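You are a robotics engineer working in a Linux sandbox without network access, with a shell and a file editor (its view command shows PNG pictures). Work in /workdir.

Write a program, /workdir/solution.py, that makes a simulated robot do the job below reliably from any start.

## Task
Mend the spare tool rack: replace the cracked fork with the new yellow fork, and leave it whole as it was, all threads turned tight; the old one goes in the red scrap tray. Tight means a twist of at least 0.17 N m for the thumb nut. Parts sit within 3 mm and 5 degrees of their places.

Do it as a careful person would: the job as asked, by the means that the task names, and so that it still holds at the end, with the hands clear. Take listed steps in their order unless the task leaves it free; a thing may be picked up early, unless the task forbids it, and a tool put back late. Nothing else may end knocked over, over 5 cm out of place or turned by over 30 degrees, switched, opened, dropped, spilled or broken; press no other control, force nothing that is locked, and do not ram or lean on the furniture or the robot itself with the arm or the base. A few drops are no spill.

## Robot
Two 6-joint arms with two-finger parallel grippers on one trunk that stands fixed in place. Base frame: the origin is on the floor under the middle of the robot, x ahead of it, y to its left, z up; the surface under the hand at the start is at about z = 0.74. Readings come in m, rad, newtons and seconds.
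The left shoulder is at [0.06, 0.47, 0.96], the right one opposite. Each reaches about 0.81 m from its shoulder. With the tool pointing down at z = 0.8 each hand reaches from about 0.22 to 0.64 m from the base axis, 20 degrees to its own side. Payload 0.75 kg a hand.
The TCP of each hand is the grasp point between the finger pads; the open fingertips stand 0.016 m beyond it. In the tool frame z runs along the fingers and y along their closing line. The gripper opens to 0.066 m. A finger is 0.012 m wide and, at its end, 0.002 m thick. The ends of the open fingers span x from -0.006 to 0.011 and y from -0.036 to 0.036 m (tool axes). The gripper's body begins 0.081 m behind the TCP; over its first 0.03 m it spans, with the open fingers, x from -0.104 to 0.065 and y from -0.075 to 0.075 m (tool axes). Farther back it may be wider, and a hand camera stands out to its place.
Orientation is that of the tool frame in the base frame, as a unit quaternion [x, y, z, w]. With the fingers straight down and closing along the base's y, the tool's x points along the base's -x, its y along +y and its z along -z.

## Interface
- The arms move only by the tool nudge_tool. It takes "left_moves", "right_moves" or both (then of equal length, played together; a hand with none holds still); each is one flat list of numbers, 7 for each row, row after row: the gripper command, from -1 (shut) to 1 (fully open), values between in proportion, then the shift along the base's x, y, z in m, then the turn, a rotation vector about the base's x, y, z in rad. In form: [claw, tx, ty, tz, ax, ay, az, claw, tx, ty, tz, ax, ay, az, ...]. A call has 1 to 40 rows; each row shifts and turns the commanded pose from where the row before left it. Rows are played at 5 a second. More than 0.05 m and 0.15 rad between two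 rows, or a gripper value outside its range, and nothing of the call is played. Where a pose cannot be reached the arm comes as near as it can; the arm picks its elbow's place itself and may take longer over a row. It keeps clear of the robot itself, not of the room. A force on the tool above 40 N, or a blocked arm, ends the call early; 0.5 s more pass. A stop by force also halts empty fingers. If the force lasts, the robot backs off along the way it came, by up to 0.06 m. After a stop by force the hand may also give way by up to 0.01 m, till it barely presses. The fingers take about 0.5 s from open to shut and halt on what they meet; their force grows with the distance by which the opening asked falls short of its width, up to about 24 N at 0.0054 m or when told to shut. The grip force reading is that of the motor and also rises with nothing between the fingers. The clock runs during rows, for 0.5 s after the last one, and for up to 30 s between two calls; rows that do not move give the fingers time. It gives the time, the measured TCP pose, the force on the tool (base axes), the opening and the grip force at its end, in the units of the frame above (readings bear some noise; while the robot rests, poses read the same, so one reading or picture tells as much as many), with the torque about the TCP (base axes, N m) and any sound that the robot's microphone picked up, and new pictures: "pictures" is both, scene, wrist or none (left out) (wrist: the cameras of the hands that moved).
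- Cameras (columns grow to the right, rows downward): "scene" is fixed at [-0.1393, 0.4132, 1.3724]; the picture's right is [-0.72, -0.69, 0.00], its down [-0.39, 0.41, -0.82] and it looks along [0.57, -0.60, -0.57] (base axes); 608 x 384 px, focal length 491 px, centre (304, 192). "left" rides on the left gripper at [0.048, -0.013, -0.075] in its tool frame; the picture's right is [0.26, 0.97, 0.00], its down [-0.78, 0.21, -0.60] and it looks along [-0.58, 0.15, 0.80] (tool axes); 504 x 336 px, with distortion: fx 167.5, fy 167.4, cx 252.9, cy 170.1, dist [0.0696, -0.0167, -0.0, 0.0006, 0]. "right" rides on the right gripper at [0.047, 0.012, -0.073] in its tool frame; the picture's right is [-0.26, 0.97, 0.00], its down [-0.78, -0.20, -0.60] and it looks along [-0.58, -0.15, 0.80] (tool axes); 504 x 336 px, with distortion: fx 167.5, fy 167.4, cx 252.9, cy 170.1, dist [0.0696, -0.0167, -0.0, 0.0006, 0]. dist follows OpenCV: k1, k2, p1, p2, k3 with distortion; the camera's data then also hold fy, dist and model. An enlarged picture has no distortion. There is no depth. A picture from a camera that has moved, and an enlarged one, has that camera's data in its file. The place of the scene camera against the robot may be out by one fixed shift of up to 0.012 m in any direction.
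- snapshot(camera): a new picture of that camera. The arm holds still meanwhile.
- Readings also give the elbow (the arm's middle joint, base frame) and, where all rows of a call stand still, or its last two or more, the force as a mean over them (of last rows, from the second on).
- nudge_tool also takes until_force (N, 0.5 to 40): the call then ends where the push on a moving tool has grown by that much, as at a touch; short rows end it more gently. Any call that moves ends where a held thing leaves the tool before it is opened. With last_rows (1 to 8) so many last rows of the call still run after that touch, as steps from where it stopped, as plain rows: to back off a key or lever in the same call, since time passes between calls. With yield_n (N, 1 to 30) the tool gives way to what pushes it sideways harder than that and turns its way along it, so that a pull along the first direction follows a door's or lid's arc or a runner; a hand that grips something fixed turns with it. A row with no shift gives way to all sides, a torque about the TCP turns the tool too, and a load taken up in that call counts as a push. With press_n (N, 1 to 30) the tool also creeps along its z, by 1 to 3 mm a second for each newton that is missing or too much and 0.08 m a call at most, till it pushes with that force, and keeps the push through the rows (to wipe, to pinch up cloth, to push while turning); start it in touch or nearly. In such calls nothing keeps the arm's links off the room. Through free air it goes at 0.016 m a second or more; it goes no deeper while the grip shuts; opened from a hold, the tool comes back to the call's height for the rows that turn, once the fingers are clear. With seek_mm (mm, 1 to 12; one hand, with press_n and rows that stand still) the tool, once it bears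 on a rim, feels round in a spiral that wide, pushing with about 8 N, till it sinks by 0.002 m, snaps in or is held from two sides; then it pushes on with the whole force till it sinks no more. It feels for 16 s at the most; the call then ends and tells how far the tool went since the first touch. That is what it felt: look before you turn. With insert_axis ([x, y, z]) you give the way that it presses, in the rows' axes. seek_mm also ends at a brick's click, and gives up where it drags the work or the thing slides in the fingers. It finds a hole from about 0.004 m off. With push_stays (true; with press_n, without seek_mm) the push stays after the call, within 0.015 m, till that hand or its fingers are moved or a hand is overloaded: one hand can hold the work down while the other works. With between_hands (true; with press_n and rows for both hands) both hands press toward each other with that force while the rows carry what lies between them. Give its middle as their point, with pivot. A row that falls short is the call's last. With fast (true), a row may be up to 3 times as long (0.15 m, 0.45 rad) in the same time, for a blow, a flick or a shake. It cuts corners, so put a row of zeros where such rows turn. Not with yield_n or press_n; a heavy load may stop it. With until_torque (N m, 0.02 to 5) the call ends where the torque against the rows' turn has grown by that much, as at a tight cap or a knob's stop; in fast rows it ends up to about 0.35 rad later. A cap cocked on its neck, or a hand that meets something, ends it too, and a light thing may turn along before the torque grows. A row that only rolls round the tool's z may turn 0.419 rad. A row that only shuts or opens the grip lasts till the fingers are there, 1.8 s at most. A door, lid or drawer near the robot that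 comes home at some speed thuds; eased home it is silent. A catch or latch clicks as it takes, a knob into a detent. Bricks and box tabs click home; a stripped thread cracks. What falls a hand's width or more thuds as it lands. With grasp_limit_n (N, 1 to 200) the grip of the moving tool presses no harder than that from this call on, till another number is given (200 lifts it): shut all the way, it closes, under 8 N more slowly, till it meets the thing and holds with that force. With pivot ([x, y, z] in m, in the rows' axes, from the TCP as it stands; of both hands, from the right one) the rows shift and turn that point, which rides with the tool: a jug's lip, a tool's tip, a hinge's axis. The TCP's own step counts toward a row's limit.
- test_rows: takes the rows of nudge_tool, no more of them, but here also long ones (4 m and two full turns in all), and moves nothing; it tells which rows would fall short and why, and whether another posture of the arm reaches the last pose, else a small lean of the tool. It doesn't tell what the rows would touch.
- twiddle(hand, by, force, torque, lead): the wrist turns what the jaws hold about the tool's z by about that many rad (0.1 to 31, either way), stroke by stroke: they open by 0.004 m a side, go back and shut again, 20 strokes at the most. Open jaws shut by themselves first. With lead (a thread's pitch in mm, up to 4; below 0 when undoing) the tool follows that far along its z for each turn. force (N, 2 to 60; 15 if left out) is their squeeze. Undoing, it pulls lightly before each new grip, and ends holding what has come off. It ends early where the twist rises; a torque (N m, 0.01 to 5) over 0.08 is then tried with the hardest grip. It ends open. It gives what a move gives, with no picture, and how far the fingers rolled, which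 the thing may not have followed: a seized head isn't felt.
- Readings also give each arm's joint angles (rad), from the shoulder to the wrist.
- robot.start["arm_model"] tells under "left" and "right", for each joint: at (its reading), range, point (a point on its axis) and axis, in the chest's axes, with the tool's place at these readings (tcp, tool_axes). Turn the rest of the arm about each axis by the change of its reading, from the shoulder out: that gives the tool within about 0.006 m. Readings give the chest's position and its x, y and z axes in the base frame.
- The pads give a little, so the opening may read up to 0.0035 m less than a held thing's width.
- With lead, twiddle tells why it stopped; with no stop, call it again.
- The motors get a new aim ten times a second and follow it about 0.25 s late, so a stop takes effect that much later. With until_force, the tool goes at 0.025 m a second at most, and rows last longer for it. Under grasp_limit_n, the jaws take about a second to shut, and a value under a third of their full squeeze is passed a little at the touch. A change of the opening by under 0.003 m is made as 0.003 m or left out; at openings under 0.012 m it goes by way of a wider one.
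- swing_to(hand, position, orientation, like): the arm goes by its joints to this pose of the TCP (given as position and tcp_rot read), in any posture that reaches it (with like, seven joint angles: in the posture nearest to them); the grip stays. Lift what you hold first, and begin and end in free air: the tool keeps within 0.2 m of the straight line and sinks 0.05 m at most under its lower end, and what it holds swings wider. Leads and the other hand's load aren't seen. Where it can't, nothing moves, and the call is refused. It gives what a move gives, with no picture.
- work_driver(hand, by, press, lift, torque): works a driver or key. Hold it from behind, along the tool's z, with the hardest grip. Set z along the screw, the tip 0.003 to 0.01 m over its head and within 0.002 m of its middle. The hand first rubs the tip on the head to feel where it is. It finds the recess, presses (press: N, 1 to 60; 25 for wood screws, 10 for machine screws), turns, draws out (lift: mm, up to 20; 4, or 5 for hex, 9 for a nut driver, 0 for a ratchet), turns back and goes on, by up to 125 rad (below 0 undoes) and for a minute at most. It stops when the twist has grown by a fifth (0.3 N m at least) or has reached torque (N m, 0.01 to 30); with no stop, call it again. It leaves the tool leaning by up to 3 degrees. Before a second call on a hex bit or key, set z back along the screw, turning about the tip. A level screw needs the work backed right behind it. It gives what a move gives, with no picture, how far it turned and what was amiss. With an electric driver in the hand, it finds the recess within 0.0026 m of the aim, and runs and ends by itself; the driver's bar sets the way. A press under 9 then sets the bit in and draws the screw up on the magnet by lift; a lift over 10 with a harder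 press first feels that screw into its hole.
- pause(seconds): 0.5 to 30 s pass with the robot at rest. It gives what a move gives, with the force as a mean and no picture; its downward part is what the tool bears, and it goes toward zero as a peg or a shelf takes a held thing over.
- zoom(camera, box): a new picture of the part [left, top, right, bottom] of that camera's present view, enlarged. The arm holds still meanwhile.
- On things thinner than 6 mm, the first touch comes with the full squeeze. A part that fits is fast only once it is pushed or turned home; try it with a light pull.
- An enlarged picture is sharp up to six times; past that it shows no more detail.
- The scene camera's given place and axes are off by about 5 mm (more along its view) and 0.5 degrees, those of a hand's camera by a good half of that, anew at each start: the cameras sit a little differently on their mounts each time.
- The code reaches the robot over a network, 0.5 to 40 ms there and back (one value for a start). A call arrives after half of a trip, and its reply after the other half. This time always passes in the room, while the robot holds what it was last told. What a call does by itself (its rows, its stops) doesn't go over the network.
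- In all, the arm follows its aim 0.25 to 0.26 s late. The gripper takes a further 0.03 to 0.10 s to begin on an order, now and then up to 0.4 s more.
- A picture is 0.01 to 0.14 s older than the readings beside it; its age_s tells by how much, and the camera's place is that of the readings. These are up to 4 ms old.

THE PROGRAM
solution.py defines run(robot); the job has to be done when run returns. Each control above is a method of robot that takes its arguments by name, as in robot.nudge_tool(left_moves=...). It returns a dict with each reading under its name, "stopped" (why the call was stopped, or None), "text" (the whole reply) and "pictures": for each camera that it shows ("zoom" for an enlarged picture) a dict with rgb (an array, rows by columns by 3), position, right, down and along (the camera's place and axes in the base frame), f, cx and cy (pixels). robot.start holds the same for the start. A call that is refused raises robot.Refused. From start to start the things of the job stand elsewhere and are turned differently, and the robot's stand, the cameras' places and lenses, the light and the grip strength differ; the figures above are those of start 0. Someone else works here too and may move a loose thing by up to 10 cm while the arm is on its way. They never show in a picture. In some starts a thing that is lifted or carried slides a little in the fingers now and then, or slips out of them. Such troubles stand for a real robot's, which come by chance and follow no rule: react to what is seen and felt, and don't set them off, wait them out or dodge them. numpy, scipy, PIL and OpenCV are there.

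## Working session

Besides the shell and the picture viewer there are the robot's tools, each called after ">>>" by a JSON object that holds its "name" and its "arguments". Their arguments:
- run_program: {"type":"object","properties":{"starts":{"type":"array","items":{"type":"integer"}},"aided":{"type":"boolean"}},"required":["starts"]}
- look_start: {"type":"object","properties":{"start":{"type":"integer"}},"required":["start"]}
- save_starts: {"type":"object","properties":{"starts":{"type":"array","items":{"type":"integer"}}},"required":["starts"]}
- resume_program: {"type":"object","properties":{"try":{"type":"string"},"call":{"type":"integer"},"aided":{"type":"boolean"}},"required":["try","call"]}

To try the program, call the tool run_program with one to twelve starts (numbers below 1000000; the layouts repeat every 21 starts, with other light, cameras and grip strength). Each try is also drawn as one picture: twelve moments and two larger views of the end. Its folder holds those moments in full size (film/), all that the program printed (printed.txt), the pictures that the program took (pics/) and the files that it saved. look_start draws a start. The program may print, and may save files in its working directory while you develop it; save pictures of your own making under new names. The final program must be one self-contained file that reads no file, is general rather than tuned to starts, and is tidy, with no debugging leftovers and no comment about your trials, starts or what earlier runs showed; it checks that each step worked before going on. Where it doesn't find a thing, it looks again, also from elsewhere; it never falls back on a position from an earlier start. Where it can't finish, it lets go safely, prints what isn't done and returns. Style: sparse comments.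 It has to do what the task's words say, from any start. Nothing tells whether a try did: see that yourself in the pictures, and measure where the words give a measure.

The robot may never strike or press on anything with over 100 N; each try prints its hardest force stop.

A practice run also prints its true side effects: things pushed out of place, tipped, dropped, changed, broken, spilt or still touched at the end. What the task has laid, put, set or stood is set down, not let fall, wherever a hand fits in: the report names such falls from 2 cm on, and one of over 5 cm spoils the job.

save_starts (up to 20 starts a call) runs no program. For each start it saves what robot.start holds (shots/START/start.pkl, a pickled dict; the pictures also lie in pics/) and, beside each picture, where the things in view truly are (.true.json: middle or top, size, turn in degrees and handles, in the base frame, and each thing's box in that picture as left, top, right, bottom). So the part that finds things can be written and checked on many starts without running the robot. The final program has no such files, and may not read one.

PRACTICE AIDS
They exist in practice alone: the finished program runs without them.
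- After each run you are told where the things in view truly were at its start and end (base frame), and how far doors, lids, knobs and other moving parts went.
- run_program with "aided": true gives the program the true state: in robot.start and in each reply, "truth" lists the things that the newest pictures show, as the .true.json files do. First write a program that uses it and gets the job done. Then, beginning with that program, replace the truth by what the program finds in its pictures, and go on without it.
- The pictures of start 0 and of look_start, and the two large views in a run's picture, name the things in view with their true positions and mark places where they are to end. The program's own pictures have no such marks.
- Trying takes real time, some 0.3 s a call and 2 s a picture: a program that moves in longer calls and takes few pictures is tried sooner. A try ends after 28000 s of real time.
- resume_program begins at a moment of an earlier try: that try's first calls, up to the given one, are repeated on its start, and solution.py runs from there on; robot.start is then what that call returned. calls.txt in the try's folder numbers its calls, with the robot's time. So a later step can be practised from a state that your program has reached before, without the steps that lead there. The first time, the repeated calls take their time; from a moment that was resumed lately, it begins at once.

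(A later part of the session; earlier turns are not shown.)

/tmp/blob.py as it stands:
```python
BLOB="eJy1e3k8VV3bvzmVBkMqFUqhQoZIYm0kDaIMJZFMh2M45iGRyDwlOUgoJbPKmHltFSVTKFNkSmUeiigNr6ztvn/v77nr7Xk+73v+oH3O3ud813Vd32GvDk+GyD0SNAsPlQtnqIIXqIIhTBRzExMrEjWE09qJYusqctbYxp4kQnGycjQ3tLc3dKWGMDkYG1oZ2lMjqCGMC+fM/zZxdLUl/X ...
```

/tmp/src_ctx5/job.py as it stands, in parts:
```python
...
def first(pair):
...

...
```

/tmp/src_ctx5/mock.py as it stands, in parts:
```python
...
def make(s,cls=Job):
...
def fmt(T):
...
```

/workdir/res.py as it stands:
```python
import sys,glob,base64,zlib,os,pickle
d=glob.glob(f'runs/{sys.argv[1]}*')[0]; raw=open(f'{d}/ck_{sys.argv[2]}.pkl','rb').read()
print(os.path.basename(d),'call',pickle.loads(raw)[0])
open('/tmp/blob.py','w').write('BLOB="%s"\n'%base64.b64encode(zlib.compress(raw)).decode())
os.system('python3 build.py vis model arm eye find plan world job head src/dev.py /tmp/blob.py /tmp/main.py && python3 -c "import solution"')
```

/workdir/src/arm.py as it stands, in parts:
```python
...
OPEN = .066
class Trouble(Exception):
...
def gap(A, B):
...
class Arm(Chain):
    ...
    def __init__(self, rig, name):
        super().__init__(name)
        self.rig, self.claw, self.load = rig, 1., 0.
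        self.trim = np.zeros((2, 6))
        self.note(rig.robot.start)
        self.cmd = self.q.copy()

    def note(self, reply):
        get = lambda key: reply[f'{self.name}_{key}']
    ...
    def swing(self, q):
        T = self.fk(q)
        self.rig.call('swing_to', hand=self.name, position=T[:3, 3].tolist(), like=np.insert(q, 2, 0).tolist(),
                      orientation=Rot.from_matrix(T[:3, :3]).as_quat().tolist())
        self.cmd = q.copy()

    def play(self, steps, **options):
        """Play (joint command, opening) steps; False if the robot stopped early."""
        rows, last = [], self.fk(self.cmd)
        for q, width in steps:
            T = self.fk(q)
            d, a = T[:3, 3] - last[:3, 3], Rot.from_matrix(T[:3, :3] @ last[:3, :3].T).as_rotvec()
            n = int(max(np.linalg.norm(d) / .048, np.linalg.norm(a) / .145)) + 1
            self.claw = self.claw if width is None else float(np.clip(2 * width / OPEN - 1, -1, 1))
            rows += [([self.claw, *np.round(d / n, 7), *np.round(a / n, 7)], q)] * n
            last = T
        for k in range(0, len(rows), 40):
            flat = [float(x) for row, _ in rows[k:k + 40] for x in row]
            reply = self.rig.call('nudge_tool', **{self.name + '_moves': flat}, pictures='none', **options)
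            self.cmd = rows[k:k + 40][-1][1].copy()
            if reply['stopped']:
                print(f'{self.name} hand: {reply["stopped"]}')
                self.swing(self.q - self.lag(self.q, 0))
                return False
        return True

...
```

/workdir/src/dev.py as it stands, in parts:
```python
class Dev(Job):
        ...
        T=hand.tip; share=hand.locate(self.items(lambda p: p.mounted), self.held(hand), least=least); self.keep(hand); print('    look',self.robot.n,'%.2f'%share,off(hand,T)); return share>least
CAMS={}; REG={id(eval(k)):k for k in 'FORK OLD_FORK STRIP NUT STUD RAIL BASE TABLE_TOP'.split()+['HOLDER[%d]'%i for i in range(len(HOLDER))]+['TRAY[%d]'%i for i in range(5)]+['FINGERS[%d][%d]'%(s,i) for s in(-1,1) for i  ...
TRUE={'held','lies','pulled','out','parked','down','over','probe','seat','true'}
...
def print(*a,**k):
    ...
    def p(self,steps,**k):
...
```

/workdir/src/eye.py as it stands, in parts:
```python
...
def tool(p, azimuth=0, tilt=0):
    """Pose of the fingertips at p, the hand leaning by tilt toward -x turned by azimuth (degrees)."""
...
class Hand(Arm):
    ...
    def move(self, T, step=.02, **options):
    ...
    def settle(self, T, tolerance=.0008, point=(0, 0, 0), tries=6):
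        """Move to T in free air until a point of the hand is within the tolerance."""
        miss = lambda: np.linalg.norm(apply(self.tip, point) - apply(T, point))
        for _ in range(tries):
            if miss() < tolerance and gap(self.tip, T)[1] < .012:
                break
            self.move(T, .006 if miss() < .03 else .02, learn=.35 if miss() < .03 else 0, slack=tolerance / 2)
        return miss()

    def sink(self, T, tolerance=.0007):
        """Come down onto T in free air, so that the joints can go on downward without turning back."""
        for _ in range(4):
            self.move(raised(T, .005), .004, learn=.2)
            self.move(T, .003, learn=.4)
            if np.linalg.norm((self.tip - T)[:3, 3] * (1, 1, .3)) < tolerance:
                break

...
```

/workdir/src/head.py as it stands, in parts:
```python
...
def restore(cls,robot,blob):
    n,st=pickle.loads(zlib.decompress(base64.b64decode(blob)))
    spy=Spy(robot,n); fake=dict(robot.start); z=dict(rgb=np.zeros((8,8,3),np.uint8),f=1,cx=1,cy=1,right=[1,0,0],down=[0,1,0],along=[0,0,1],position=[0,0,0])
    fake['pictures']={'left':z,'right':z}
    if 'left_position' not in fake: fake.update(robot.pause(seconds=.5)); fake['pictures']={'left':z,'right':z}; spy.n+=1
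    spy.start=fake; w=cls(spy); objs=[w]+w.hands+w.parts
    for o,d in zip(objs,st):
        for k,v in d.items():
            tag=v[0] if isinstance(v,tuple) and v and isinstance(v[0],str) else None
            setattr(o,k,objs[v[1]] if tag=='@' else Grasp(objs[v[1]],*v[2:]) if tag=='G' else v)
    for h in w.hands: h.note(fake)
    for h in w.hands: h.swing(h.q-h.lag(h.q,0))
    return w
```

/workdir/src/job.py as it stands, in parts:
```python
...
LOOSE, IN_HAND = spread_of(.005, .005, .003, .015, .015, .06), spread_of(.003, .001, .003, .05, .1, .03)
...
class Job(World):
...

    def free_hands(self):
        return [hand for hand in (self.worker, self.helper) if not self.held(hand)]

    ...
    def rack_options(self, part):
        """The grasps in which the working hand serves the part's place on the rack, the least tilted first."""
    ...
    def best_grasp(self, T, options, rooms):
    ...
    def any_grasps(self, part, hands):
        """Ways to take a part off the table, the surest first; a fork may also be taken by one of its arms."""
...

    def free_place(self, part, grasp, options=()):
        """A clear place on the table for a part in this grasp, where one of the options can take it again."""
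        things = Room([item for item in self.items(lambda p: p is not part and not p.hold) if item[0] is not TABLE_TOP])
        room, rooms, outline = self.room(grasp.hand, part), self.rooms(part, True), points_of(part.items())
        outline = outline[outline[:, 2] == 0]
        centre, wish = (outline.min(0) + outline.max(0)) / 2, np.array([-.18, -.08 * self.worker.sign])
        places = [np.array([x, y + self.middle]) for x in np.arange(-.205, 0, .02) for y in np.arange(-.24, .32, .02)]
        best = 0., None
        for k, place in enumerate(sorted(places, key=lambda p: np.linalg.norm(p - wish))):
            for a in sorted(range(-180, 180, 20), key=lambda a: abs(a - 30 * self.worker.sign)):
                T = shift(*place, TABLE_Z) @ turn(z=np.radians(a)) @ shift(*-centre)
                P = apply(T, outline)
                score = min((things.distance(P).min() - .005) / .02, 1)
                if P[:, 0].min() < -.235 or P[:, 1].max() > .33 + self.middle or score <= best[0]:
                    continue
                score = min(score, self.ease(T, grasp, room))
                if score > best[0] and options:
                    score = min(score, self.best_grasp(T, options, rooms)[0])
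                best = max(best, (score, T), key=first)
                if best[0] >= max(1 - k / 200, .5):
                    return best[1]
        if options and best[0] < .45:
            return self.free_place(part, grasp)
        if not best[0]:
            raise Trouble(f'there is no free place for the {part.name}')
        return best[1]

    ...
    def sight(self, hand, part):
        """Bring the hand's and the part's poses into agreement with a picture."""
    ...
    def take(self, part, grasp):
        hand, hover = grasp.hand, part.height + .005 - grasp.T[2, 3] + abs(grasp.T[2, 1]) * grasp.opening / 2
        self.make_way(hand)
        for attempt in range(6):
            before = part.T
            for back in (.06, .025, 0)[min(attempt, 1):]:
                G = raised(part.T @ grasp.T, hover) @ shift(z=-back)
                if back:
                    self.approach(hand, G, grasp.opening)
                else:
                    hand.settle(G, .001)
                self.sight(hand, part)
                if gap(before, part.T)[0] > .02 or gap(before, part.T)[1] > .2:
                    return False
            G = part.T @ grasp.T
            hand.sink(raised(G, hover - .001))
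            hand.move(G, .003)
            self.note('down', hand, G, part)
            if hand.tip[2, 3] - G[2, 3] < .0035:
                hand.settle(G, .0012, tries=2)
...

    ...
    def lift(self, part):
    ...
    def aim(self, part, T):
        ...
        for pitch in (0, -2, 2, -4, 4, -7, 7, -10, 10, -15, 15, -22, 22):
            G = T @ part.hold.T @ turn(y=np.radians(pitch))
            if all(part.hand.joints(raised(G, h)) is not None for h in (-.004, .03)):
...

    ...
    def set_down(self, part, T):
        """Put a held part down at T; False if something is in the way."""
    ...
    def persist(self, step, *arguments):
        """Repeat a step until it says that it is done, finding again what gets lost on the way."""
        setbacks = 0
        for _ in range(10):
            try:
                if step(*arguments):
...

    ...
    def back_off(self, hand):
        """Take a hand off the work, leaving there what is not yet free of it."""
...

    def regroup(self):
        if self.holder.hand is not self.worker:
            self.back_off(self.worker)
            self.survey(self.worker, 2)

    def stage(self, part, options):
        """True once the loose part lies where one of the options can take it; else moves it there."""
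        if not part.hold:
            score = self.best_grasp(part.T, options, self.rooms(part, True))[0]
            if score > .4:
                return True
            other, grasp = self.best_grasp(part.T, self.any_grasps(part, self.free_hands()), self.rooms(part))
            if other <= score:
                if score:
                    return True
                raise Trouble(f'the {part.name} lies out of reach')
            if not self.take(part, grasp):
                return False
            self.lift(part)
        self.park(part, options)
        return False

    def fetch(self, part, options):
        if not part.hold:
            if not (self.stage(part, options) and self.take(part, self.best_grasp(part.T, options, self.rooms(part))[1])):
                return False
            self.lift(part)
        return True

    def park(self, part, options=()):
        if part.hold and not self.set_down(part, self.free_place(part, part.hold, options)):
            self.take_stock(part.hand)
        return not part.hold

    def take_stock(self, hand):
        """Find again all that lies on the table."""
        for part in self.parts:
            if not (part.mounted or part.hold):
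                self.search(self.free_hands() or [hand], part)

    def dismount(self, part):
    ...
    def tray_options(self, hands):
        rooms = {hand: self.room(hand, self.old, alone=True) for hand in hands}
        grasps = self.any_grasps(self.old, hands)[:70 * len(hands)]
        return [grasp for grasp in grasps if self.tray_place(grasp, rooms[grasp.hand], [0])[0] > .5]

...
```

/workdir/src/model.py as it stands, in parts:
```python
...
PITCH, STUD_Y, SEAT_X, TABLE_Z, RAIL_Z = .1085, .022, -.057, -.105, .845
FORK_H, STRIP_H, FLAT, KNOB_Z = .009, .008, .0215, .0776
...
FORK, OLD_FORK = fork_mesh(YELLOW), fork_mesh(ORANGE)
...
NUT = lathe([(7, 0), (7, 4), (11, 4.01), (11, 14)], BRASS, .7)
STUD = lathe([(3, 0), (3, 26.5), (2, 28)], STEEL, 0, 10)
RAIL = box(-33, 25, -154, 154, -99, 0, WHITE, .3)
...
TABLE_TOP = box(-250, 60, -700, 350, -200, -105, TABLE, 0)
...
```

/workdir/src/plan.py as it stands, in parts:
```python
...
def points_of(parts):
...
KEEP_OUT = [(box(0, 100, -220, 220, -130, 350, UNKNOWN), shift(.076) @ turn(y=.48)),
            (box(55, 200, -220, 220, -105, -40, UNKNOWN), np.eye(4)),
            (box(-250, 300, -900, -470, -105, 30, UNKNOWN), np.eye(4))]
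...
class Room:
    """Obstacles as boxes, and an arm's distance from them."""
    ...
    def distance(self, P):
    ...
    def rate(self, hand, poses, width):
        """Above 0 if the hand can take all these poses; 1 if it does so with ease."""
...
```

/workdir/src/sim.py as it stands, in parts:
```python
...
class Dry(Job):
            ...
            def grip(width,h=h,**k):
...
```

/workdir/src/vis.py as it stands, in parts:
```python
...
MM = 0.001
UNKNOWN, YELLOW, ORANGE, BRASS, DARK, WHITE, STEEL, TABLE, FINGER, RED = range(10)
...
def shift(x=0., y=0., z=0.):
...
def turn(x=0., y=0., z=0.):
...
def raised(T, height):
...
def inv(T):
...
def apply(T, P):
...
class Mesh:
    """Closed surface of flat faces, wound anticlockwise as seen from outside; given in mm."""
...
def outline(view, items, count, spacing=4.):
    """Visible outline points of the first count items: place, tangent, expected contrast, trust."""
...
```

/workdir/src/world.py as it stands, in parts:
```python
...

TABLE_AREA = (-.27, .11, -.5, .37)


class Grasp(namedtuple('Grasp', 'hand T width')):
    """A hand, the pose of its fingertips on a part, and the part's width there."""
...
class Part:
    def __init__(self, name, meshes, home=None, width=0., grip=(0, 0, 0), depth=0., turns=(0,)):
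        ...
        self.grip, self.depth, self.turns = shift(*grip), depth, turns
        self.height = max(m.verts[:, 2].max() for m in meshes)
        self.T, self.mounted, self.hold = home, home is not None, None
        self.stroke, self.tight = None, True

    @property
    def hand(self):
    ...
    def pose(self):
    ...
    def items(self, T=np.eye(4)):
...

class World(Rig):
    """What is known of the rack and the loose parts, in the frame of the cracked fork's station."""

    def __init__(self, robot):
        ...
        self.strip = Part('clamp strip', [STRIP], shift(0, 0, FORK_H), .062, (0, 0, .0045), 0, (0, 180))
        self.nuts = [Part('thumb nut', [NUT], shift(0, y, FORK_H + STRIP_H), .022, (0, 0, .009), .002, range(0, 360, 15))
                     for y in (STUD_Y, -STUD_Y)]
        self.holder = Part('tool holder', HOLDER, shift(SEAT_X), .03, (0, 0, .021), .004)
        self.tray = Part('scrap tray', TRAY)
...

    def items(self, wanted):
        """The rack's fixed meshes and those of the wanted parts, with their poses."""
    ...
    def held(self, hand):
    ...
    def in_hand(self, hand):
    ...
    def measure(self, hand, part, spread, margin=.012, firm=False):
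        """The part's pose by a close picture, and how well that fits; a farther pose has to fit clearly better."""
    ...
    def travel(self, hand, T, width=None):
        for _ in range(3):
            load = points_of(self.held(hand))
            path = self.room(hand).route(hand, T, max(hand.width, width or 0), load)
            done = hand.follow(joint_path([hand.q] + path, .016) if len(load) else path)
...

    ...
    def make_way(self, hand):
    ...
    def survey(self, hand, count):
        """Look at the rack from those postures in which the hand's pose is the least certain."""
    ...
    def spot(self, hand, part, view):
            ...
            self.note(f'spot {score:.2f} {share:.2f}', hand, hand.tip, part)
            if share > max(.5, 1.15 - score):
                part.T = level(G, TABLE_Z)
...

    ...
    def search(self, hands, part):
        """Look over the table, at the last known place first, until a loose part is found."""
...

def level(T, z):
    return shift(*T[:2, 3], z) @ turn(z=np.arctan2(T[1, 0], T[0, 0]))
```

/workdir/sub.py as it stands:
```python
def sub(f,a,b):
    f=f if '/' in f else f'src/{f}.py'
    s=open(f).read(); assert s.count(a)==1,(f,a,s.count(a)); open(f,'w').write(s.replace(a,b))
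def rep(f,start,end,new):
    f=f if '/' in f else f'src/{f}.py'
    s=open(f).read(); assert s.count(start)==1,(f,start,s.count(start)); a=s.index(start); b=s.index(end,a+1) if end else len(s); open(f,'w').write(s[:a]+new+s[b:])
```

View /workdir/pics/a.png

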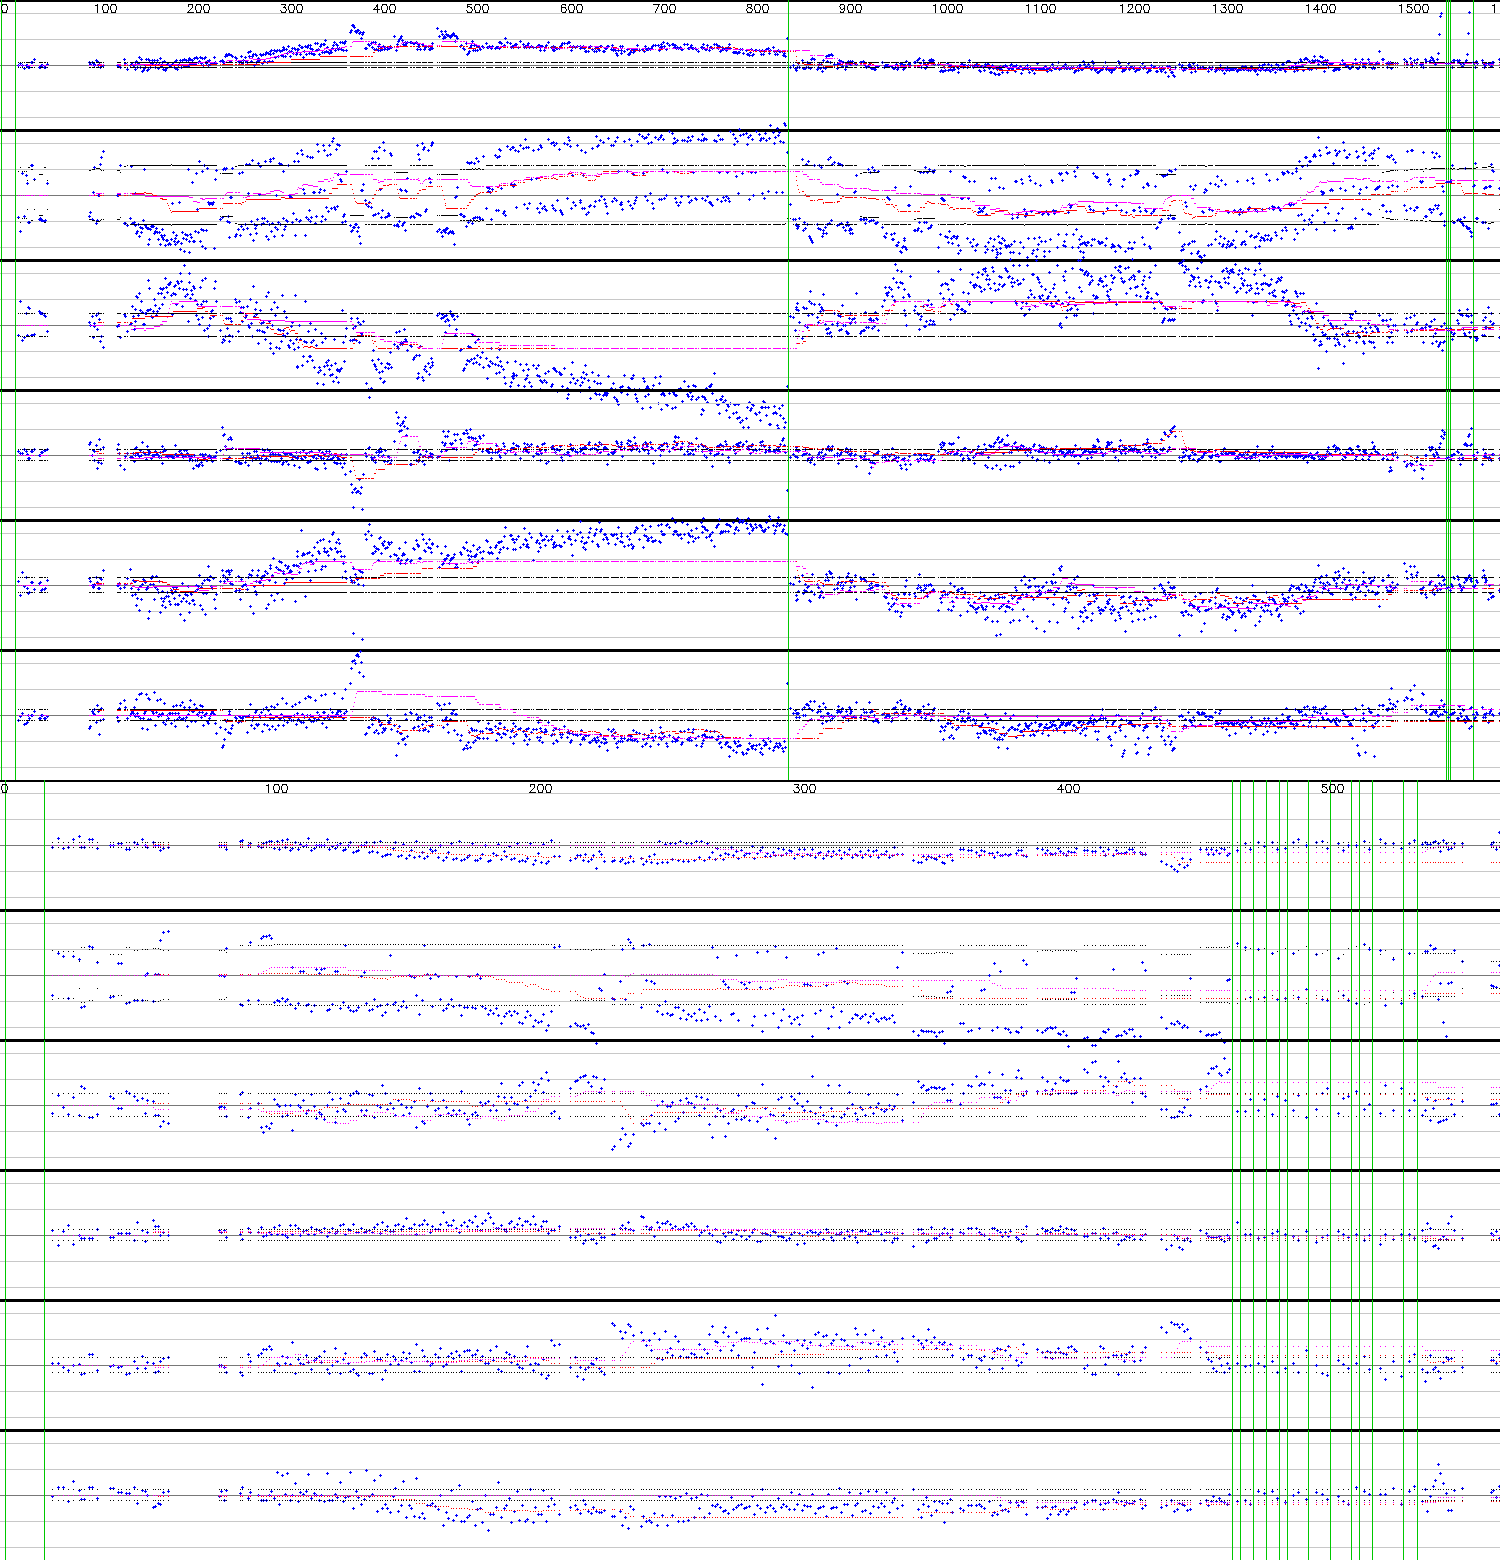

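```bash
cd /workdir && PYTHONPATH=. python3 - <<'EOF'
from sub import sub
sub('src/arm.py','''        self.cmd = self.q.copy()

    def note''','''        self.cmd, self.nudges = self.q.copy(), 0

    def note''')
sub('src/arm.py','''        self.cmd = q.copy()

    def play''','''        self.cmd, self.nudges = q.copy(), 0

    def anchor(self):
        """Give the command afresh, since small errors add up from one nudge to the next."""
        if self.nudges > 4:
            self.swing(self.cmd)

    def play''')
sub('src/arm.py','''            self.cmd = rows[k:k + 40][-1][1].copy()
''','''            self.cmd, self.nudges = rows[k:k + 40][-1][1].copy(), self.nudges + 1
''')
sub('src/eye.py','''            if miss() < tolerance and gap(self.tip, T)[1] < .012:
                break
''','''            self.anchor()
            if miss() < tolerance and gap(self.tip, T)[1] < 15 * tolerance:
                break
''')
sub('src/eye.py','''        for _ in range(4):
            self.move(raised(T, .005), .004, learn=.2)
''','''        for _ in range(4):
            self.move(raised(T, .005), .004, learn=.2)
            self.anchor()
''')
sub('src/world.py','''            load = points_of(self.held(hand))
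            path =''','''            hand.anchor()
            load = points_of(self.held(hand))
            path =''')
EOF
cat src/sim.py; cat > /tmp/t8.py <<'EOF'
import sys; sys.path.insert(0,'src')
from mock import *
for s in range(21):
    w=make(s)
    if w.new.T is None: print(s,'none'); continue
    rooms=w.rooms(w.new); opts=w.rack_options(w.new)
    s0=w.best_grasp(w.new.T,opts,w.rooms(w.new,True))[0]
    G=w.any_grasps(w.new,w.hands)
    groups=[G[:56],G[56:56+84],G[140:140+112],G[252:]]
    print(s,w.worker.name,fmt(w.new.T),'direct %.2f'%s0,['%.2f'%w.best_grasp(w.new.T,g,rooms)[0] for g in groups])
EOF
python3 /tmp/t8.py
```

```text
"""Kinematic dry run of the whole plan."""
from mock import *
import job, traceback
class Dry(Job):
    verbose=False
    def setup(w):
        w.worst=(1,None); w.moves=0; w.log=[]
        for h in w.hands:
            def follow(path,width=None,h=h,**k):
                h.q=path[-1].copy(); h.cmd=h.q.copy(); h.read=h.fk(h.q); w.moves+=1
                if width is not None: h.grip(width)
                return True
            def grip(width,h=h,**k):
                h.width=width if width>0 else w.expect; return h.width
            h.follow,h.grip,h.relax,h.swing=follow,grip,lambda:None,lambda q,h=h:h.follow([q])
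            h.look=lambda *a:None; h.width=OPEN
    def travel(w,hand,T,width=None):
        room=w.room(hand); ex=points_of(w.held(hand)); wd=max(hand.width,width or 0); path=room.route(hand,T,wd,ex)
        c=min(room.clearance(hand,q,wd,ex) for q in path)
        if c<w.worst[0]: w.worst=c,w.step
        hand.follow(path,width=width)
    def look(w,*a): return True
    def measure(w,hand,part,*a,**k): return part.pose,1.
    def spot(w,*a): return True
    def prepare(w): return True
    def take(w,part,grasp): w.expect=grasp.width; w.log.append(f'{grasp.hand.name[0]}:{part.name.split()[0]}'); return super().take(part,grasp)
    def lower(w,hand,G,depth):
        p=[p for p in w.parts if p.hand is hand][0]; z=w.floor
        hand.move(raised(hand.tip,z-p.pose[2,3])); return True
    def set_down(w,part,T): w.floor=T[2,3]; w.log.append('(%d,%d)'%tuple(T[:2,3]*1000)); return super().set_down(part,T)
    def put_on(w,part,seat,yaw=0.): w.floor=seat; return super().put_on(part,seat,yaw)
    def reach_nut(w,nut,plan): w.expect=.02; w.off=True; return super().reach_nut(nut,plan)
    def start_nut(w,nut): w.off=False; return super().start_nut(nut)
    def comes_off(w,nut): return True
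    def twist_nut(w,nut,plan): return .3,1
    def grip_holder(w,g): w.expect=g.width; return super().grip_holder(g)
    def hand_over(w,hand):
        r=super().hand_over(hand); w.log.append('meet(%d,%d) L%.2f q4 %.1f'%(*w.holder.pose[:2,3]*1000,w.lever(hand,w.holder.pose),hand.q[4])); return r
    def hold_aside(w):
        r=super().hold_aside(); w.log.append('aside(%d,%d) L%.2f'%(*w.holder.pose[:2,3]*1000,w.lever(w.helper,w.holder.pose))); return r
    def holder_yaw(w,hand): w.yaws=getattr(w,'yaws',0)+1; return 30 if w.yaws==1 else 0
    def look_for(w,hands,part,place):
        T=w.tray0 if part is w.tray else w.where[part]; r=super().look_for(hands,part,place); part.T=T; return r
    def search(w,hands,part): w.tray0=w.tray.T; w.where={part:part.T}; super().search(hands,part)
    def regroup(w): raise
    def persist(w,step,*a):
        w.step=step.__name__+' '+' '.join(getattr(x,'name','') for x in a[:1]); t=time.process_time(); super().persist(step,*a)
        if w.verbose: print(w.step,'%.1f'%(time.process_time()-t),w.log[-2:])
def dry(s,change=None):
    w=make(s,Dry); w.setup(); t=time.process_time()
    if w.new.T is None: w.new.T=shift(-.15,.2,TABLE_Z)
    if change: change(w)
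    try: w.mend(); res='ok'
    except Trouble as e: res=f'FAIL in {w.step}: {e}'+(traceback.format_exc() if Dry.verbose else '')
    print(s,w.worker.name,res,'cpu %.0f'%(time.process_time()-t),'worst %.1f %s'%(w.worst[0]*1000,w.worst[1]),' '.join(w.log),flush=True)
if __name__=='__main__':
    Dry.verbose=len(sys.argv)==2
    for s in sys.argv[1:]: dry(int(s))
0 right [-110.4   87.4 -105. ] [  0.   0. -36.] direct 0.00 ['1.00', '0.95', '1.00', '1.00']
1 left [-107.6  205.4 -105. ] [  -0.   -0. -126.] direct 1.00 ['1.00', '1.00', '1.00', '1.00']
2 left [  72.  284. -105.] [0. 0. 0.] direct 0.50 ['1.00', '0.83', '1.00', '1.00']
3 right [-150.    79.9 -105. ] [0. 0. 3.] direct 0.54 ['1.00', '1.00', '1.00', '1.00']
4 right [ -97.1  263.1 -105. ] [ 0.  0. -6.] direct 0.00 ['1.00', '1.00', '1.00', '1.00']
5 left [-127.3  -47.7 -105. ] [  0.   0. -29.] direct 1.00 ['1.00', '1.00', '1.00', '1.00']
6 right [-155.9  209.8 -105. ] [  -0.   -0. -116.] direct 0.00 ['1.00', '1.00', '1.00', '1.00']
7 right [-149.5  188.9 -105. ] [  0.   0. 118.] direct 0.00 ['1.00', '1.00', '0.68', '1.00']
8 right [-106.2  -45.2 -105. ] [0. 0. 9.] direct 1.00 ['1.00', '1.00', '1.00', '0.78']
9 right [ -96.4  183.8 -105. ] [ 0.  0. 41.] direct 0.00 ['1.00', '1.00', '1.00', '0.97']
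10 left [-124.8  -47.9 -105. ] [  0.   0. -26.] direct 1.00 ['1.00', '1.00', '0.91', '0.98']
11 right [-106.4  260.3 -105. ] [ 0.  0. 65.] direct 0.00 ['1.00', '1.00', '1.00', '0.97']
12 right [ -52.4  280.6 -105. ] [ 0.  0. 36.] direct 0.00 ['1.00', '1.00', '1.00', '1.00']
13 right [   2.4  289.  -105. ] [ 0.  0. 42.] direct 0.00 ['1.00', '1.00', '1.00', '1.00']
14 left [-140.2  179.9 -105. ] [  0.   0. 154.] direct 0.00 ['0.00', '0.36', '1.00', '1.00']
15 left [-138.5   21.6 -105. ] [  -0.   -0. -166.] direct 0.00 ['1.00', '1.00', '0.68', '0.00']
16 left [-161.8  -72.2 -105. ] [  -0.   -0. -100.] direct 0.00 ['0.90', '0.03', '0.55', '0.15']
17 right [-141.6  169.  -105. ] [  0.   0. -42.] direct 0.00 ['1.00', '1.00', '1.00', '1.00']
18 right [-133.8   46.4 -105. ] [  -0.   -0. -131.] direct 0.00 ['0.00', '0.39', '0.62', '0.78']
19 left [ -10.  263. -105.] [  -0.   -0. -180.] direct 0.74 ['1.00', '1.00', '1.00', '1.00']
20 left [-105.   142.3 -105. ] [0. 0. 4.] direct 0.00 ['1.00', '1.00', '1.00', '1.00']
```

```bash
cd /workdir && cat > /tmp/t9.py <<'EOF'
import sys; sys.path.insert(0,'src')
from mock import *
from multiprocessing import Pool
def grasps(part,hands,tilts):
    leans = [tool((0, 0, 0), a, tilt) for tilt in tilts for a in (0, 180)]
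    arms = [(shift(-.054 + .014 * min(L[0, 2], 0), y, .005) @ L, .013) for L in leans for y in (-.0255, .0255)]
    across = [(shift(x, 0, .0045) @ L, part.width) for L in leans for x in (-.01, -.035, .015)]
    return [Grasp(hand, *way) for way in arms + across for hand in hands]
def one(s):
    w=make(s); rng=np.random.default_rng(s); T0=w.new.T; rooms=w.rooms(w.new); out=[]
    things=Room([i for i in w.items(lambda p:p is not w.new) if i[0] is not TABLE_TOP]+KEEP_OUT)
    G=grasps(w.new,w.hands,(12, 0, 24, -15, 36, -30, 46)); G2=grasps(w.new,w.hands,(6,18,30,41,51,-8,-22,-36))
    while len(out)<20:
        a=rng.uniform(0,7); r=rng.uniform(.03,.1); c=shift(-.018)
        T=shift(r*np.cos(a),r*np.sin(a))@T0@c@turn(z=rng.uniform(-.5,.5))@inv(c)
        P=apply(T,points_of(w.new.items())); m=(T@c)[:3,3]
        if things.distance(P).min()<.003 or m[0]<-.22 or m[1]>.33 or m[0]>.1: continue
        b=w.best_grasp(T,G,rooms)[0]
        b2=max(b,w.best_grasp(T,G2,rooms)[0]) if b<.5 else b
        out.append((b,b2))
        if b2<.2: print(s,fmt(T),'%.2f %.2f'%(b,b2),flush=True)
    return out
if __name__=='__main__':
    with Pool(2) as p: o=np.array(p.map(one,range(21)))
    print((o<.01).mean((0,1))*100,(o<.2).mean((0,1))*100,(o<.4).mean((0,1))*100)
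EOF
OMP_NUM_THREADS=1 python3 /tmp/t9.py
```

```text
5 [ -89.4  -83.7 -105. ] [  0.    0.  -49.1] 0.20 0.20
10 [ -95.6    3.9 -105. ] [  0.    0.  -46.9] 0.12 0.12
14 [-137.6  152.8 -105. ] [  0.    0.  134.2] 0.04 0.07
16 [-225.6  -21.1 -105. ] [  -0.    -0.  -127.4] 0.00 0.02
16 [-124.6  -99.  -105. ] [  0.    0.  -88.8] 0.00 0.00
16 [-117.1   -2.4 -105. ] [  0.    0.  -73.7] 0.00 0.00
18 [-118.9  -22.4 -105. ] [  -0.    -0.  -116.5] 0.00 0.00
16 [-124.9  -25.4 -105. ] [  0.    0.  -84.6] 0.00 0.00
18 [-125.4  -26.5 -105. ] [  -0.    -0.  -121.6] 0.00 0.00
16 [ -89.   -31.1 -105. ] [ -0.  -0. -90.] 0.00 0.00
18 [-135.4  -10.2 -105. ] [  -0.    -0.  -103.4] 0.00 0.00
16 [-121.7  -96.7 -105. ] [  0.    0.  -72.8] 0.00 0.00
18 [ -96.4   28.7 -105. ] [  -0.    -0.  -103.4] 0.00 0.00
16 [-147.9  -11.4 -105. ] [ -0.   -0.  -93.5] 0.00 0.00
16 [-123.7  -48.4 -105. ] [  0.    0.  -85.3] 0.00 0.00
16 [-228.1  -22.1 -105. ] [  -0.    -0.  -124.3] 0.00 0.02
16 [-112.4    4.3 -105. ] [  -0.    -0.  -103.8] 0.00 0.00
16 [-103.3  -36.1 -105. ] [ -0.   -0.  -95.7] 0.00 0.00
16 [-115.2  -39.2 -105. ] [  0.    0.  -87.6] 0.00 0.00
[3.8 3.3] [5.2 4.5] [5.7 5. ]
```

```bash
cd /workdir && PYTHONPATH=. python3 - <<'EOF'
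from sub import sub, rep
sub('src/model.py','''STUD = lathe''','''# From the nut's own frame to a level one on the table, as it stands, lies on its side or lies on its head.
NUT_LIES = [shift(z=h) @ turn(y=k * np.pi / 2) @ shift(z=-.009) for k, h in enumerate((.009, .0105, .005))]
NUT_SHAPES = [Mesh(apply(L, NUT.verts) / MM, NUT.faces, BRASS, NUT.trust) for L in NUT_LIES]
STUD = lathe''')
sub('src/world.py','''        self.height = max(m.verts[:, 2].max() for m in meshes)
        self.T, self.mounted, self.hold = home, home is not None, None
        self.stroke, self.tight = None, True

''','''        self.T, self.mounted, self.hold, self.lie = home, home is not None, None, 0

    @property
    def height(self):
        return max(m.verts[:, 2].max() for m in self.meshes)

''')
sub('src/world.py','''class World(Rig):''','''class Nut(Part):
    """A thumb nut; its frame stays level, and lie counts the quarter turns by which it has tipped over."""

    def __init__(self, y):
        super().__init__('thumb nut', [NUT], shift(0, y, FORK_H + STRIP_H), .022, depth=.002)
        self.stroke, self.tight = None, True
        self.rest(0)

    def rest(self, lie):
        self.lie, self.meshes, self.grip = lie, [NUT_SHAPES[lie]], shift(z=(.009, .0105, .0075)[lie])
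        self.turns = range(0, 360, 180 if lie == 1 else 15)

    def tipping_grasps(self, hands):
        """Grasps that lean as far toward the nut's top as the table allows."""
        return [self.grasp(hand, tilt, a + 180 * (tilt > 0)) for tilt in TILTS[::-1]
                for a in ([0] if self.lie == 1 else self.turns) for hand in hands]

    def tip_up(self):
        T = self.hold.T
        T = NUT_LIES[self.lie - 1] @ inv(NUT_LIES[self.lie]) @ turn(z=-np.arctan2(-T[1, 2], -T[0, 2])) @ T
        self.hold = self.hold._replace(T=T)
        self.rest(self.lie - 1)


class World(Rig):''')
sub('src/world.py','''        self.nuts = [Part('thumb nut', [NUT], shift(0, y, FORK_H + STRIP_H), .022, (0, 0, .009), .002, range(0, 360, 15))
                     for y in (STUD_Y, -STUD_Y)]
''','''        self.nuts = [Nut(STUD_Y), Nut(-STUD_Y)]
''')
sub('src/world.py','''TABLE_AREA = (-.27, .11, -.5, .37)
''','''TABLE_AREA = (-.25, .11, -.5, .37)
# How far the hand can lean either way before one of its cameras meets the table (degrees).
TILTS = (-30, 46)
''')
sub('src/world.py','''def level(T, z):''','''def off_the_table(G):
    """The fingertips' pose, pitched back to a lean that the table allows."""
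    tilt = np.degrees(np.arctan2(-G[2, 0], -G[2, 2]))
    return G @ turn(y=np.radians(tilt - np.clip(tilt, *TILTS)))


def level(T, z):''')
sub('src/world.py','share > max(.5, 1.15 - score)','share > max(.4, 1.15 - score)')
rep('src/job.py','        leans = [tool((0, 0, 0), a, tilt)','    def free_place','''        leans = [tool((0, 0, 0), a, tilt) for tilt in tilts for a in (0, 180)]
        arms = [(shift(-.054 + .014 * min(L[0, 2], 0), y, .005) @ L, .013) for L in leans for y in (-.0255, .0255)]
        across = [(shift(x, 0, .0045) @ L, part.width) for L in leans for x in (-.01, -.035, .015)]
        return [Grasp(hand, *way) for way in arms + across for hand in hands]

''')
sub('src/job.py','''        outline = outline[outline[:, 2] == 0]
''','''        outline, grasp = outline[outline[:, 2] < .001], grasp._replace(T=off_the_table(grasp.T))
''')
sub('src/job.py','G = T @ part.hold.T @ turn(y=np.radians(pitch))','G = off_the_table(T @ part.hold.T) @ turn(y=np.radians(pitch))')
sub('src/job.py','grasps = self.any_grasps(self.old, hands)[:70 * len(hands)]\n        return [grasp for grasp in grasps if','return [grasp for grasp in self.any_grasps(self.old, hands) if')
sub('src/job.py','part.height + .005 - grasp.T[2, 3] + abs(grasp.T[2, 1]) * grasp.opening / 2','part.height + .005 - grasp.T[2, 3]')
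rep('src/job.py','    def regroup(self):','    def take_stock','''    def regroup(self):
        if self.holder.hand is not self.worker:
            self.back_off(self.worker)
            self.survey(self.worker, 2)
        for part in self.parts:
            if part.hold and part is not self.holder:
                self.park(part)

    def stage(self, part, options):
        """True once the loose part lies where one of the options can take it; else moves it toward such a place."""
        score = self.best_grasp(part.T, options, self.rooms(part, True))[0]
        if score > .4:
            return True
        other, grasp = self.best_grasp(part.T, self.any_grasps(part, self.free_hands()), self.rooms(part))
        if max(score, other) < .25 and part in (self.old, self.new) and self.drag(part):
            return False
        if other <= score:
            if score:
                return True
            raise Trouble(f'the {part.name} lies out of reach')
        if self.take(part, grasp):
            self.lift(part)
            self.park(part, options)
        return False

    def drag(self, fork):
        """Draw a fork into the open with the shut fingertips between its arms; False if no hand reaches there."""
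        rooms, middle = self.rooms(fork), lambda: apply(fork.T, (SEAT_X, 0, .006))
        pull = shift(np.copysign(.055, -.17 - fork.T[0, 3]))
        ways = [(hand, tool(middle(), a * hand.sign, tilt))
                for tilt in (15, 25, 35, 45) for a in (0, 25, 50, -25) for hand in self.free_hands()]
        score, hand, T = max(((min(rooms[hand].rate(hand, [raised(T, .03), T, pull @ T], 0), .6), hand, T)
                              for hand, T in ways), key=first)
        if not score:
            return False
        self.make_way(hand)
        self.travel(hand, raised(T, .025) @ shift(z=-.02), .04)
        self.sight(hand, fork)
        if np.linalg.norm(middle() - T[:3, 3]) < .015:
            T = pose(T[:3, :3], middle())
            hand.grip(.003)
            hand.settle(raised(T, .015), .002)
            hand.sink(T, .002)
            hand.move(pull @ T, .003)
            hand.move(raised(hand.tip, .03), .006)
            self.search(self.free_hands(), fork)
        return True

    def fetch(self, part, options):
        """True once the part is held in one of these grasps; a nut that has tipped over is stood up first."""
        ways = lambda: part.tipping_grasps(self.free_hands() or [part.hand]) if part.lie else options
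        if not part.hold:
            if not (self.stage(part, ways()) and self.take(part, self.best_grasp(part.T, ways(), self.rooms(part))[1])):
                return False
            self.lift(part)
            if part.lie:
                part.tip_up()
                self.park(part, ways())
        return bool(part.hold)

    def park(self, part, options=()):
        for _ in range(3):
            if not part.hold or self.set_down(part, self.free_place(part, part.hold, options)):
                return True
            self.take_stock(part.hand)
        raise Trouble(f'the {part.name} cannot be put down')

''')
sub('src/job.py','        for _ in range(10):\n            try:','        for _ in range(14):\n            try:')
sub('src/dev.py',"REG={id(eval(k)):k for k in 'FORK","REG={id(eval(k)):k for k in 'NUT_SHAPES[0] NUT_SHAPES[1] NUT_SHAPES[2] FORK")
sub('src/head.py',"    for h in w.hands: h.note(fake)\n","    for h in w.hands: h.note(fake)\n    for n in w.nuts: n.rest(n.lie)\n")
sub('src/mock.py',"    return w\ndef fmt","    for n in w.nuts: n.rest(n.lie)\n    return w\ndef fmt")
EOF
grep -n "free_hands() or \[part.hand\]" src/job.py; (OMP_NUM_THREADS=1 python3 src/sim.py 0 1 2 3 4 5 6 7 8 9 10 > /tmp/s1.txt 2>&1 &  OMP_NUM_THREADS=1 python3 src/sim.py 11 12 13 14 15 16 17 18 19 20 > /tmp/s2.txt 2>&1; wait); cut -c1-150 /tmp/s1.txt /tmp/s2.txt
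```

```text
329:        ways = lambda: part.tipping_grasps(self.free_hands() or [part.hand]) if part.lie else options
0 right ok cpu 17 worst 15.3 stage new fork l:new (-126,-112) meet(-169,0) L0.52 q4 0.9 aside(-170,279) L0.30 (-205,-120) (-185,-160) r:clamp (-125,19
1 left ok cpu 19 worst 15.7 tighten thumb nut meet(-169,-89) L0.54 q4 0.9 aside(-169,-400) L0.29 (-185,79) (-185,139) l:clamp (-145,39) l:cracked (-12
2 left ok cpu 19 worst 11.4 mount new fork meet(-169,-89) L0.54 q4 0.9 aside(-169,-400) L0.29 (-185,79) (-185,139) l:clamp (-145,39) l:cracked (-127,-
3 right ok cpu 10 worst 10.0 mount new fork meet(-169,0) L0.52 q4 0.9 aside(-170,279) L0.30 (-145,-80) (-205,-80) r:clamp (-165,-20) r:cracked (-59,-2
4 right ok cpu 20 worst 15.9 tighten thumb nut l:new (-126,-112) meet(-169,0) L0.52 q4 0.9 aside(-170,279) L0.30 (-205,-120) (-185,-160) r:clamp (-125
5 left ok cpu 24 worst 16.0 discard  meet(-170,-120) L0.54 q4 0.9 aside(-169,-400) L0.33 (-185,79) (-145,39) l:clamp (-185,139) l:cracked (-143,232) l
6 right ok cpu 9 worst 14.9 dismount thumb nut l:new (-171,-36) meet(-169,89) L0.53 q4 0.9 aside(-170,280) L0.37 (-185,-100) (-205,-140) r:clamp (-165
7 right ok cpu 18 worst 6.1 mount new fork l:new (-193,24) meet(-200,0) L0.53 q4 0.9 aside(-170,279) L0.34 (-185,-80) (-145,-120) r:clamp (-185,-160) 
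8 right ok cpu 14 worst 15.3 dismount clamp strip meet(-169,89) L0.53 q4 0.9 aside(-170,280) L0.37 (-185,-140) (-185,19) r:clamp (-145,-160) r:cracked
9 right ok cpu 13 worst 16.7 mount new fork l:new (-129,-92) meet(-200,0) L0.53 q4 0.9 aside(-170,279) L0.34 (-205,-140) (-185,0) r:clamp (-125,0) r:c
10 left ok cpu 21 worst 15.2 discard  meet(-169,-89) L0.54 q4 0.9 aside(-169,-400) L0.29 (-185,79) (-185,139) l:clamp (-145,59) l:cracked (-202,-140) 
11 right ok cpu 18 worst 7.7 mount new fork l:new (-183,-7) meet(-169,0) L0.52 q4 0.9 aside(-170,279) L0.30 (-205,-120) (-185,-160) r:clamp (-125,-160
12 right ok cpu 17 worst 15.6 pull_holder  l:new (-127,-80) meet(-169,0) L0.52 q4 0.9 aside(-170,279) L0.30 (-185,-160) (-165,0) r:clamp (-125,19) r:c
13 right ok cpu 16 worst 14.8 dismount thumb nut l:new (-127,-60) meet(-200,0) L0.53 q4 0.9 aside(-170,279) L0.34 (-185,-140) (-125,-140) r:clamp (-18
14 left ok cpu 25 worst 9.1 stage new fork l:new (-163,-12) meet(-169,-89) L0.54 q4 0.9 aside(-169,-400) L0.29 (-185,99) (-205,139) l:clamp (-165,159)
15 left ok cpu 23 worst 9.1 dismount cracked fork l:new (-182,19) meet(-199,-29) L0.53 q4 0.9 aside(-169,-400) L0.27 (-185,99) (-145,139) l:clamp (-20
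16 left ok cpu 39 worst 4.8 stage new fork l:new (-158,-56) meet(-199,-240) L0.56 q4 1.0 aside(-200,-340) L0.55 (-185,-120) (-185,-160) l:clamp (-145,
17 right ok cpu 17 worst 12.1 dismount clamp strip l:new (-136,-64) meet(-169,29) L0.54 q4 0.9 aside(-169,279) L0.33 (-205,-120) (-185,-160) r:clamp (
18 right ok cpu 20 worst 8.8 stage new fork r:new (-178,-116) meet(-200,0) L0.53 q4 0.9 aside(-170,279) L0.34 (-125,-40) (-185,19) r:clamp (-185,-180)
19 left ok cpu 22 worst 15.5 tighten thumb nut meet(-199,-29) L0.53 q4 0.9 aside(-169,-400) L0.27 (-185,79) (-145,39) l:clamp (-185,139) l:cracked (-2
20 left ok cpu 22 worst 9.1 dismount cracked fork l:new (-127,79) meet(-199,-29) L0.53 q4 0.9 aside(-169,-400) L0.27 (-185,159) (-185,0) l:clamp (-145
```

```bash
cd /workdir && PYTHONPATH=. python3 - <<'EOF'
from sub import sub, rep
sub('src/job.py','''    def free_hands(self):
        return [hand for hand in (self.worker, self.helper) if not self.held(hand)]''','''    def free_hands(self, but=None):
        return [hand for hand in (self.worker, self.helper) if self.in_hand(hand) in (None, but)]''')
sub('src/job.py','self.free_hands() or [part.hand]) if part.lie','self.free_hands(part)) if part.lie')
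sub('src/job.py','np.array([-.18, -.08 * self.worker.sign])','np.array([-.17, -.08 * self.worker.sign])')
sub('src/job.py','key=lambda p: np.linalg.norm(p - wish))','key=lambda p: np.linalg.norm((p - wish) * (2.5, 1)))')
EOF
cat > /tmp/main.py <<'EOF'
def main(robot):
    w=restore(Dev,robot,BLOB); h=w.worker; nut=w.nuts[0]; h.trim[:]=0
    def pictures():
        room=w.room(h,nut)
        for tilt,az in ((4,30),(20,0),(35,0),(35,50),(35,-40),(44,20),(44,70)):
            T=tool(apply(nut.T,(0,0,.02)),az*h.sign,tilt)@shift(z=-.03)
            if room.rate(h,[T],OPEN)>.3:
                w.travel(h,T,OPEN); print('VIEW',nut.lie,tilt,az); w.measure(h,nut,LOOSE)
        w.note('true',h,h.tip,nut)
    def tip_down(part):
        ways=lambda:[nut.grasp(h,tilt,a+180*(tilt<0)) for tilt in TILTS[::-1] for a in ([0] if nut.lie==1 else nut.turns)]
        if not (w.stage(nut,ways()) and w.take(nut,w.best_grasp(nut.T,ways(),w.rooms(nut))[1])): return False
        w.lift(nut); T=nut.hold.T
        nut.hold=nut.hold._replace(T=NUT_LIES[nut.lie+1]@inv(NUT_LIES[nut.lie])@turn(z=-np.arctan2(T[1,2],T[0,2]))@T); nut.rest(nut.lie+1)
        return w.park(nut)
    pictures()
    for k in range(2):
        w.persist(tip_down,nut); pictures()
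    w.persist(w.fetch,nut,w.rack_options(nut)); w.park(nut); pictures()
    print('DONE')
EOF
ls runs/034_start111/ck_*; python3 res.py 034_start111 $(ls runs/034_start111 | grep dismount_clamp | sed 's/ck_//; s/.pkl//')
```

```text
runs/034_start111/ck_1008_bring_holder_.pkl
runs/034_start111/ck_1033_hang_holder_.pkl
runs/034_start111/ck_1064_seat_holder_.pkl
runs/034_start111/ck_1114_discard_.pkl
runs/034_start111/ck_115_offer_holder_.pkl
runs/034_start111/ck_117_hand_over_left.pkl
runs/034_start111/ck_136_hold_aside_.pkl
runs/034_start111/ck_138_dismount_thumb.pkl
runs/034_start111/ck_210_dismount_thumb.pkl
runs/034_start111/ck_284_dismount_clamp.pkl
runs/034_start111/ck_331_dismount_cracked.pkl
runs/034_start111/ck_395_mount_new.pkl
runs/034_start111/ck_465_mount_clamp.pkl
runs/034_start111/ck_517_tighten_thumb.pkl
runs/034_start111/ck_59_stage_new.pkl
runs/034_start111/ck_810_tighten_thumb.pkl
runs/034_start111/ck_99_pull_holder_.pkl
034_start111 call 284
```

>>> {"name": "resume_program", "arguments": {"try": "034_start111", "call": 284, "aided": true}}

```text
start 111: the program ran to its end; ended at 1572 s after 577 calls; force stops 0; side effects: spare holder is still touched; picture: runs/035_start111/film.png
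truly, at the start (base frame, m): yellow fork middle [0.447, 0.011, 0.849], turned 90.0 degrees; clamp strip middle [0.465, 0.011, 0.858], turned -90.0 degrees; spare tool holder middle [0.408, 0.011, 0.849], turned -90.0 degrees; yellow fork middle [0.317, 0.129, 0.744], turned -26.0 degrees; clamp strip middle [0.465, -0.097, 0.858], turned -90.0 degrees; spare tool holder middle [0.408, -0.097, 0.849], turned -90.0 degrees; yellow fork middle [0.447, -0.206, 0.849], turned 90.0 degrees; clamp strip middle [0.465, -0.206, 0.858], turned -90.0 degrees; spare tool holder middle [0.408, -0.206, 0.849], turned -90.0 degrees; thumb nut middle [0.465, 0.034, 0.869], turned -90.0 degrees; thumb nut middle [0.465, -0.01, 0.869], turned -90.0 degrees; thumb nut middle [0.465, -0.075, 0.869], turned -90.0 degrees; thumb nut middle [0.465, -0.119, 0.869], turned -90.0 degrees; thumb nut middle [0.465, -0.183, 0.869], turned -90.0 degrees; thumb nut middle [0.465, -0.227, 0.869], turned -90.0 degrees; cracked fork middle [0.447, -0.097, 0.849], turned 90.0 degrees
truly, at the end (base frame, m): yellow fork middle [0.447, 0.011, 0.849], turned 90.0 degrees; clamp strip middle [0.465, 0.011, 0.858], turned -90.0 degrees; spare tool holder middle [0.408, 0.011, 0.849], turned -90.0 degrees; yellow fork middle [0.279, -0.133, 0.744], turned -11.0 degrees; clamp strip middle [0.465, -0.097, 0.858], turned -90.0 degrees; spare tool holder middle [0.301, 0.183, 0.875], turned -94.0 degrees; yellow fork middle [0.447, -0.206, 0.849], turned 90.0 degrees; clamp strip middle [0.465, -0.206, 0.858], turned -90.0 degrees; spare tool holder middle [0.408, -0.206, 0.849], turned -90.0 degrees; thumb nut middle [0.465, 0.034, 0.869], turned -90.0 degrees; thumb nut middle [0.465, -0.01, 0.869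], turned -90.0 degrees; thumb nut middle [0.341, -0.174, 0.75], turned 50.0 degrees; thumb nut middle [0.285, -0.258, 0.747], turned 76.0 degrees; thumb nut middle [0.465, -0.183, 0.869], turned -90.0 degrees; thumb nut middle [0.465, -0.227, 0.869], turned -90.0 degrees; cracked fork middle [0.447, -0.097, 0.849], turned 90.0 degrees
Trouble('tip_down fails time and again') | cpu 175
```

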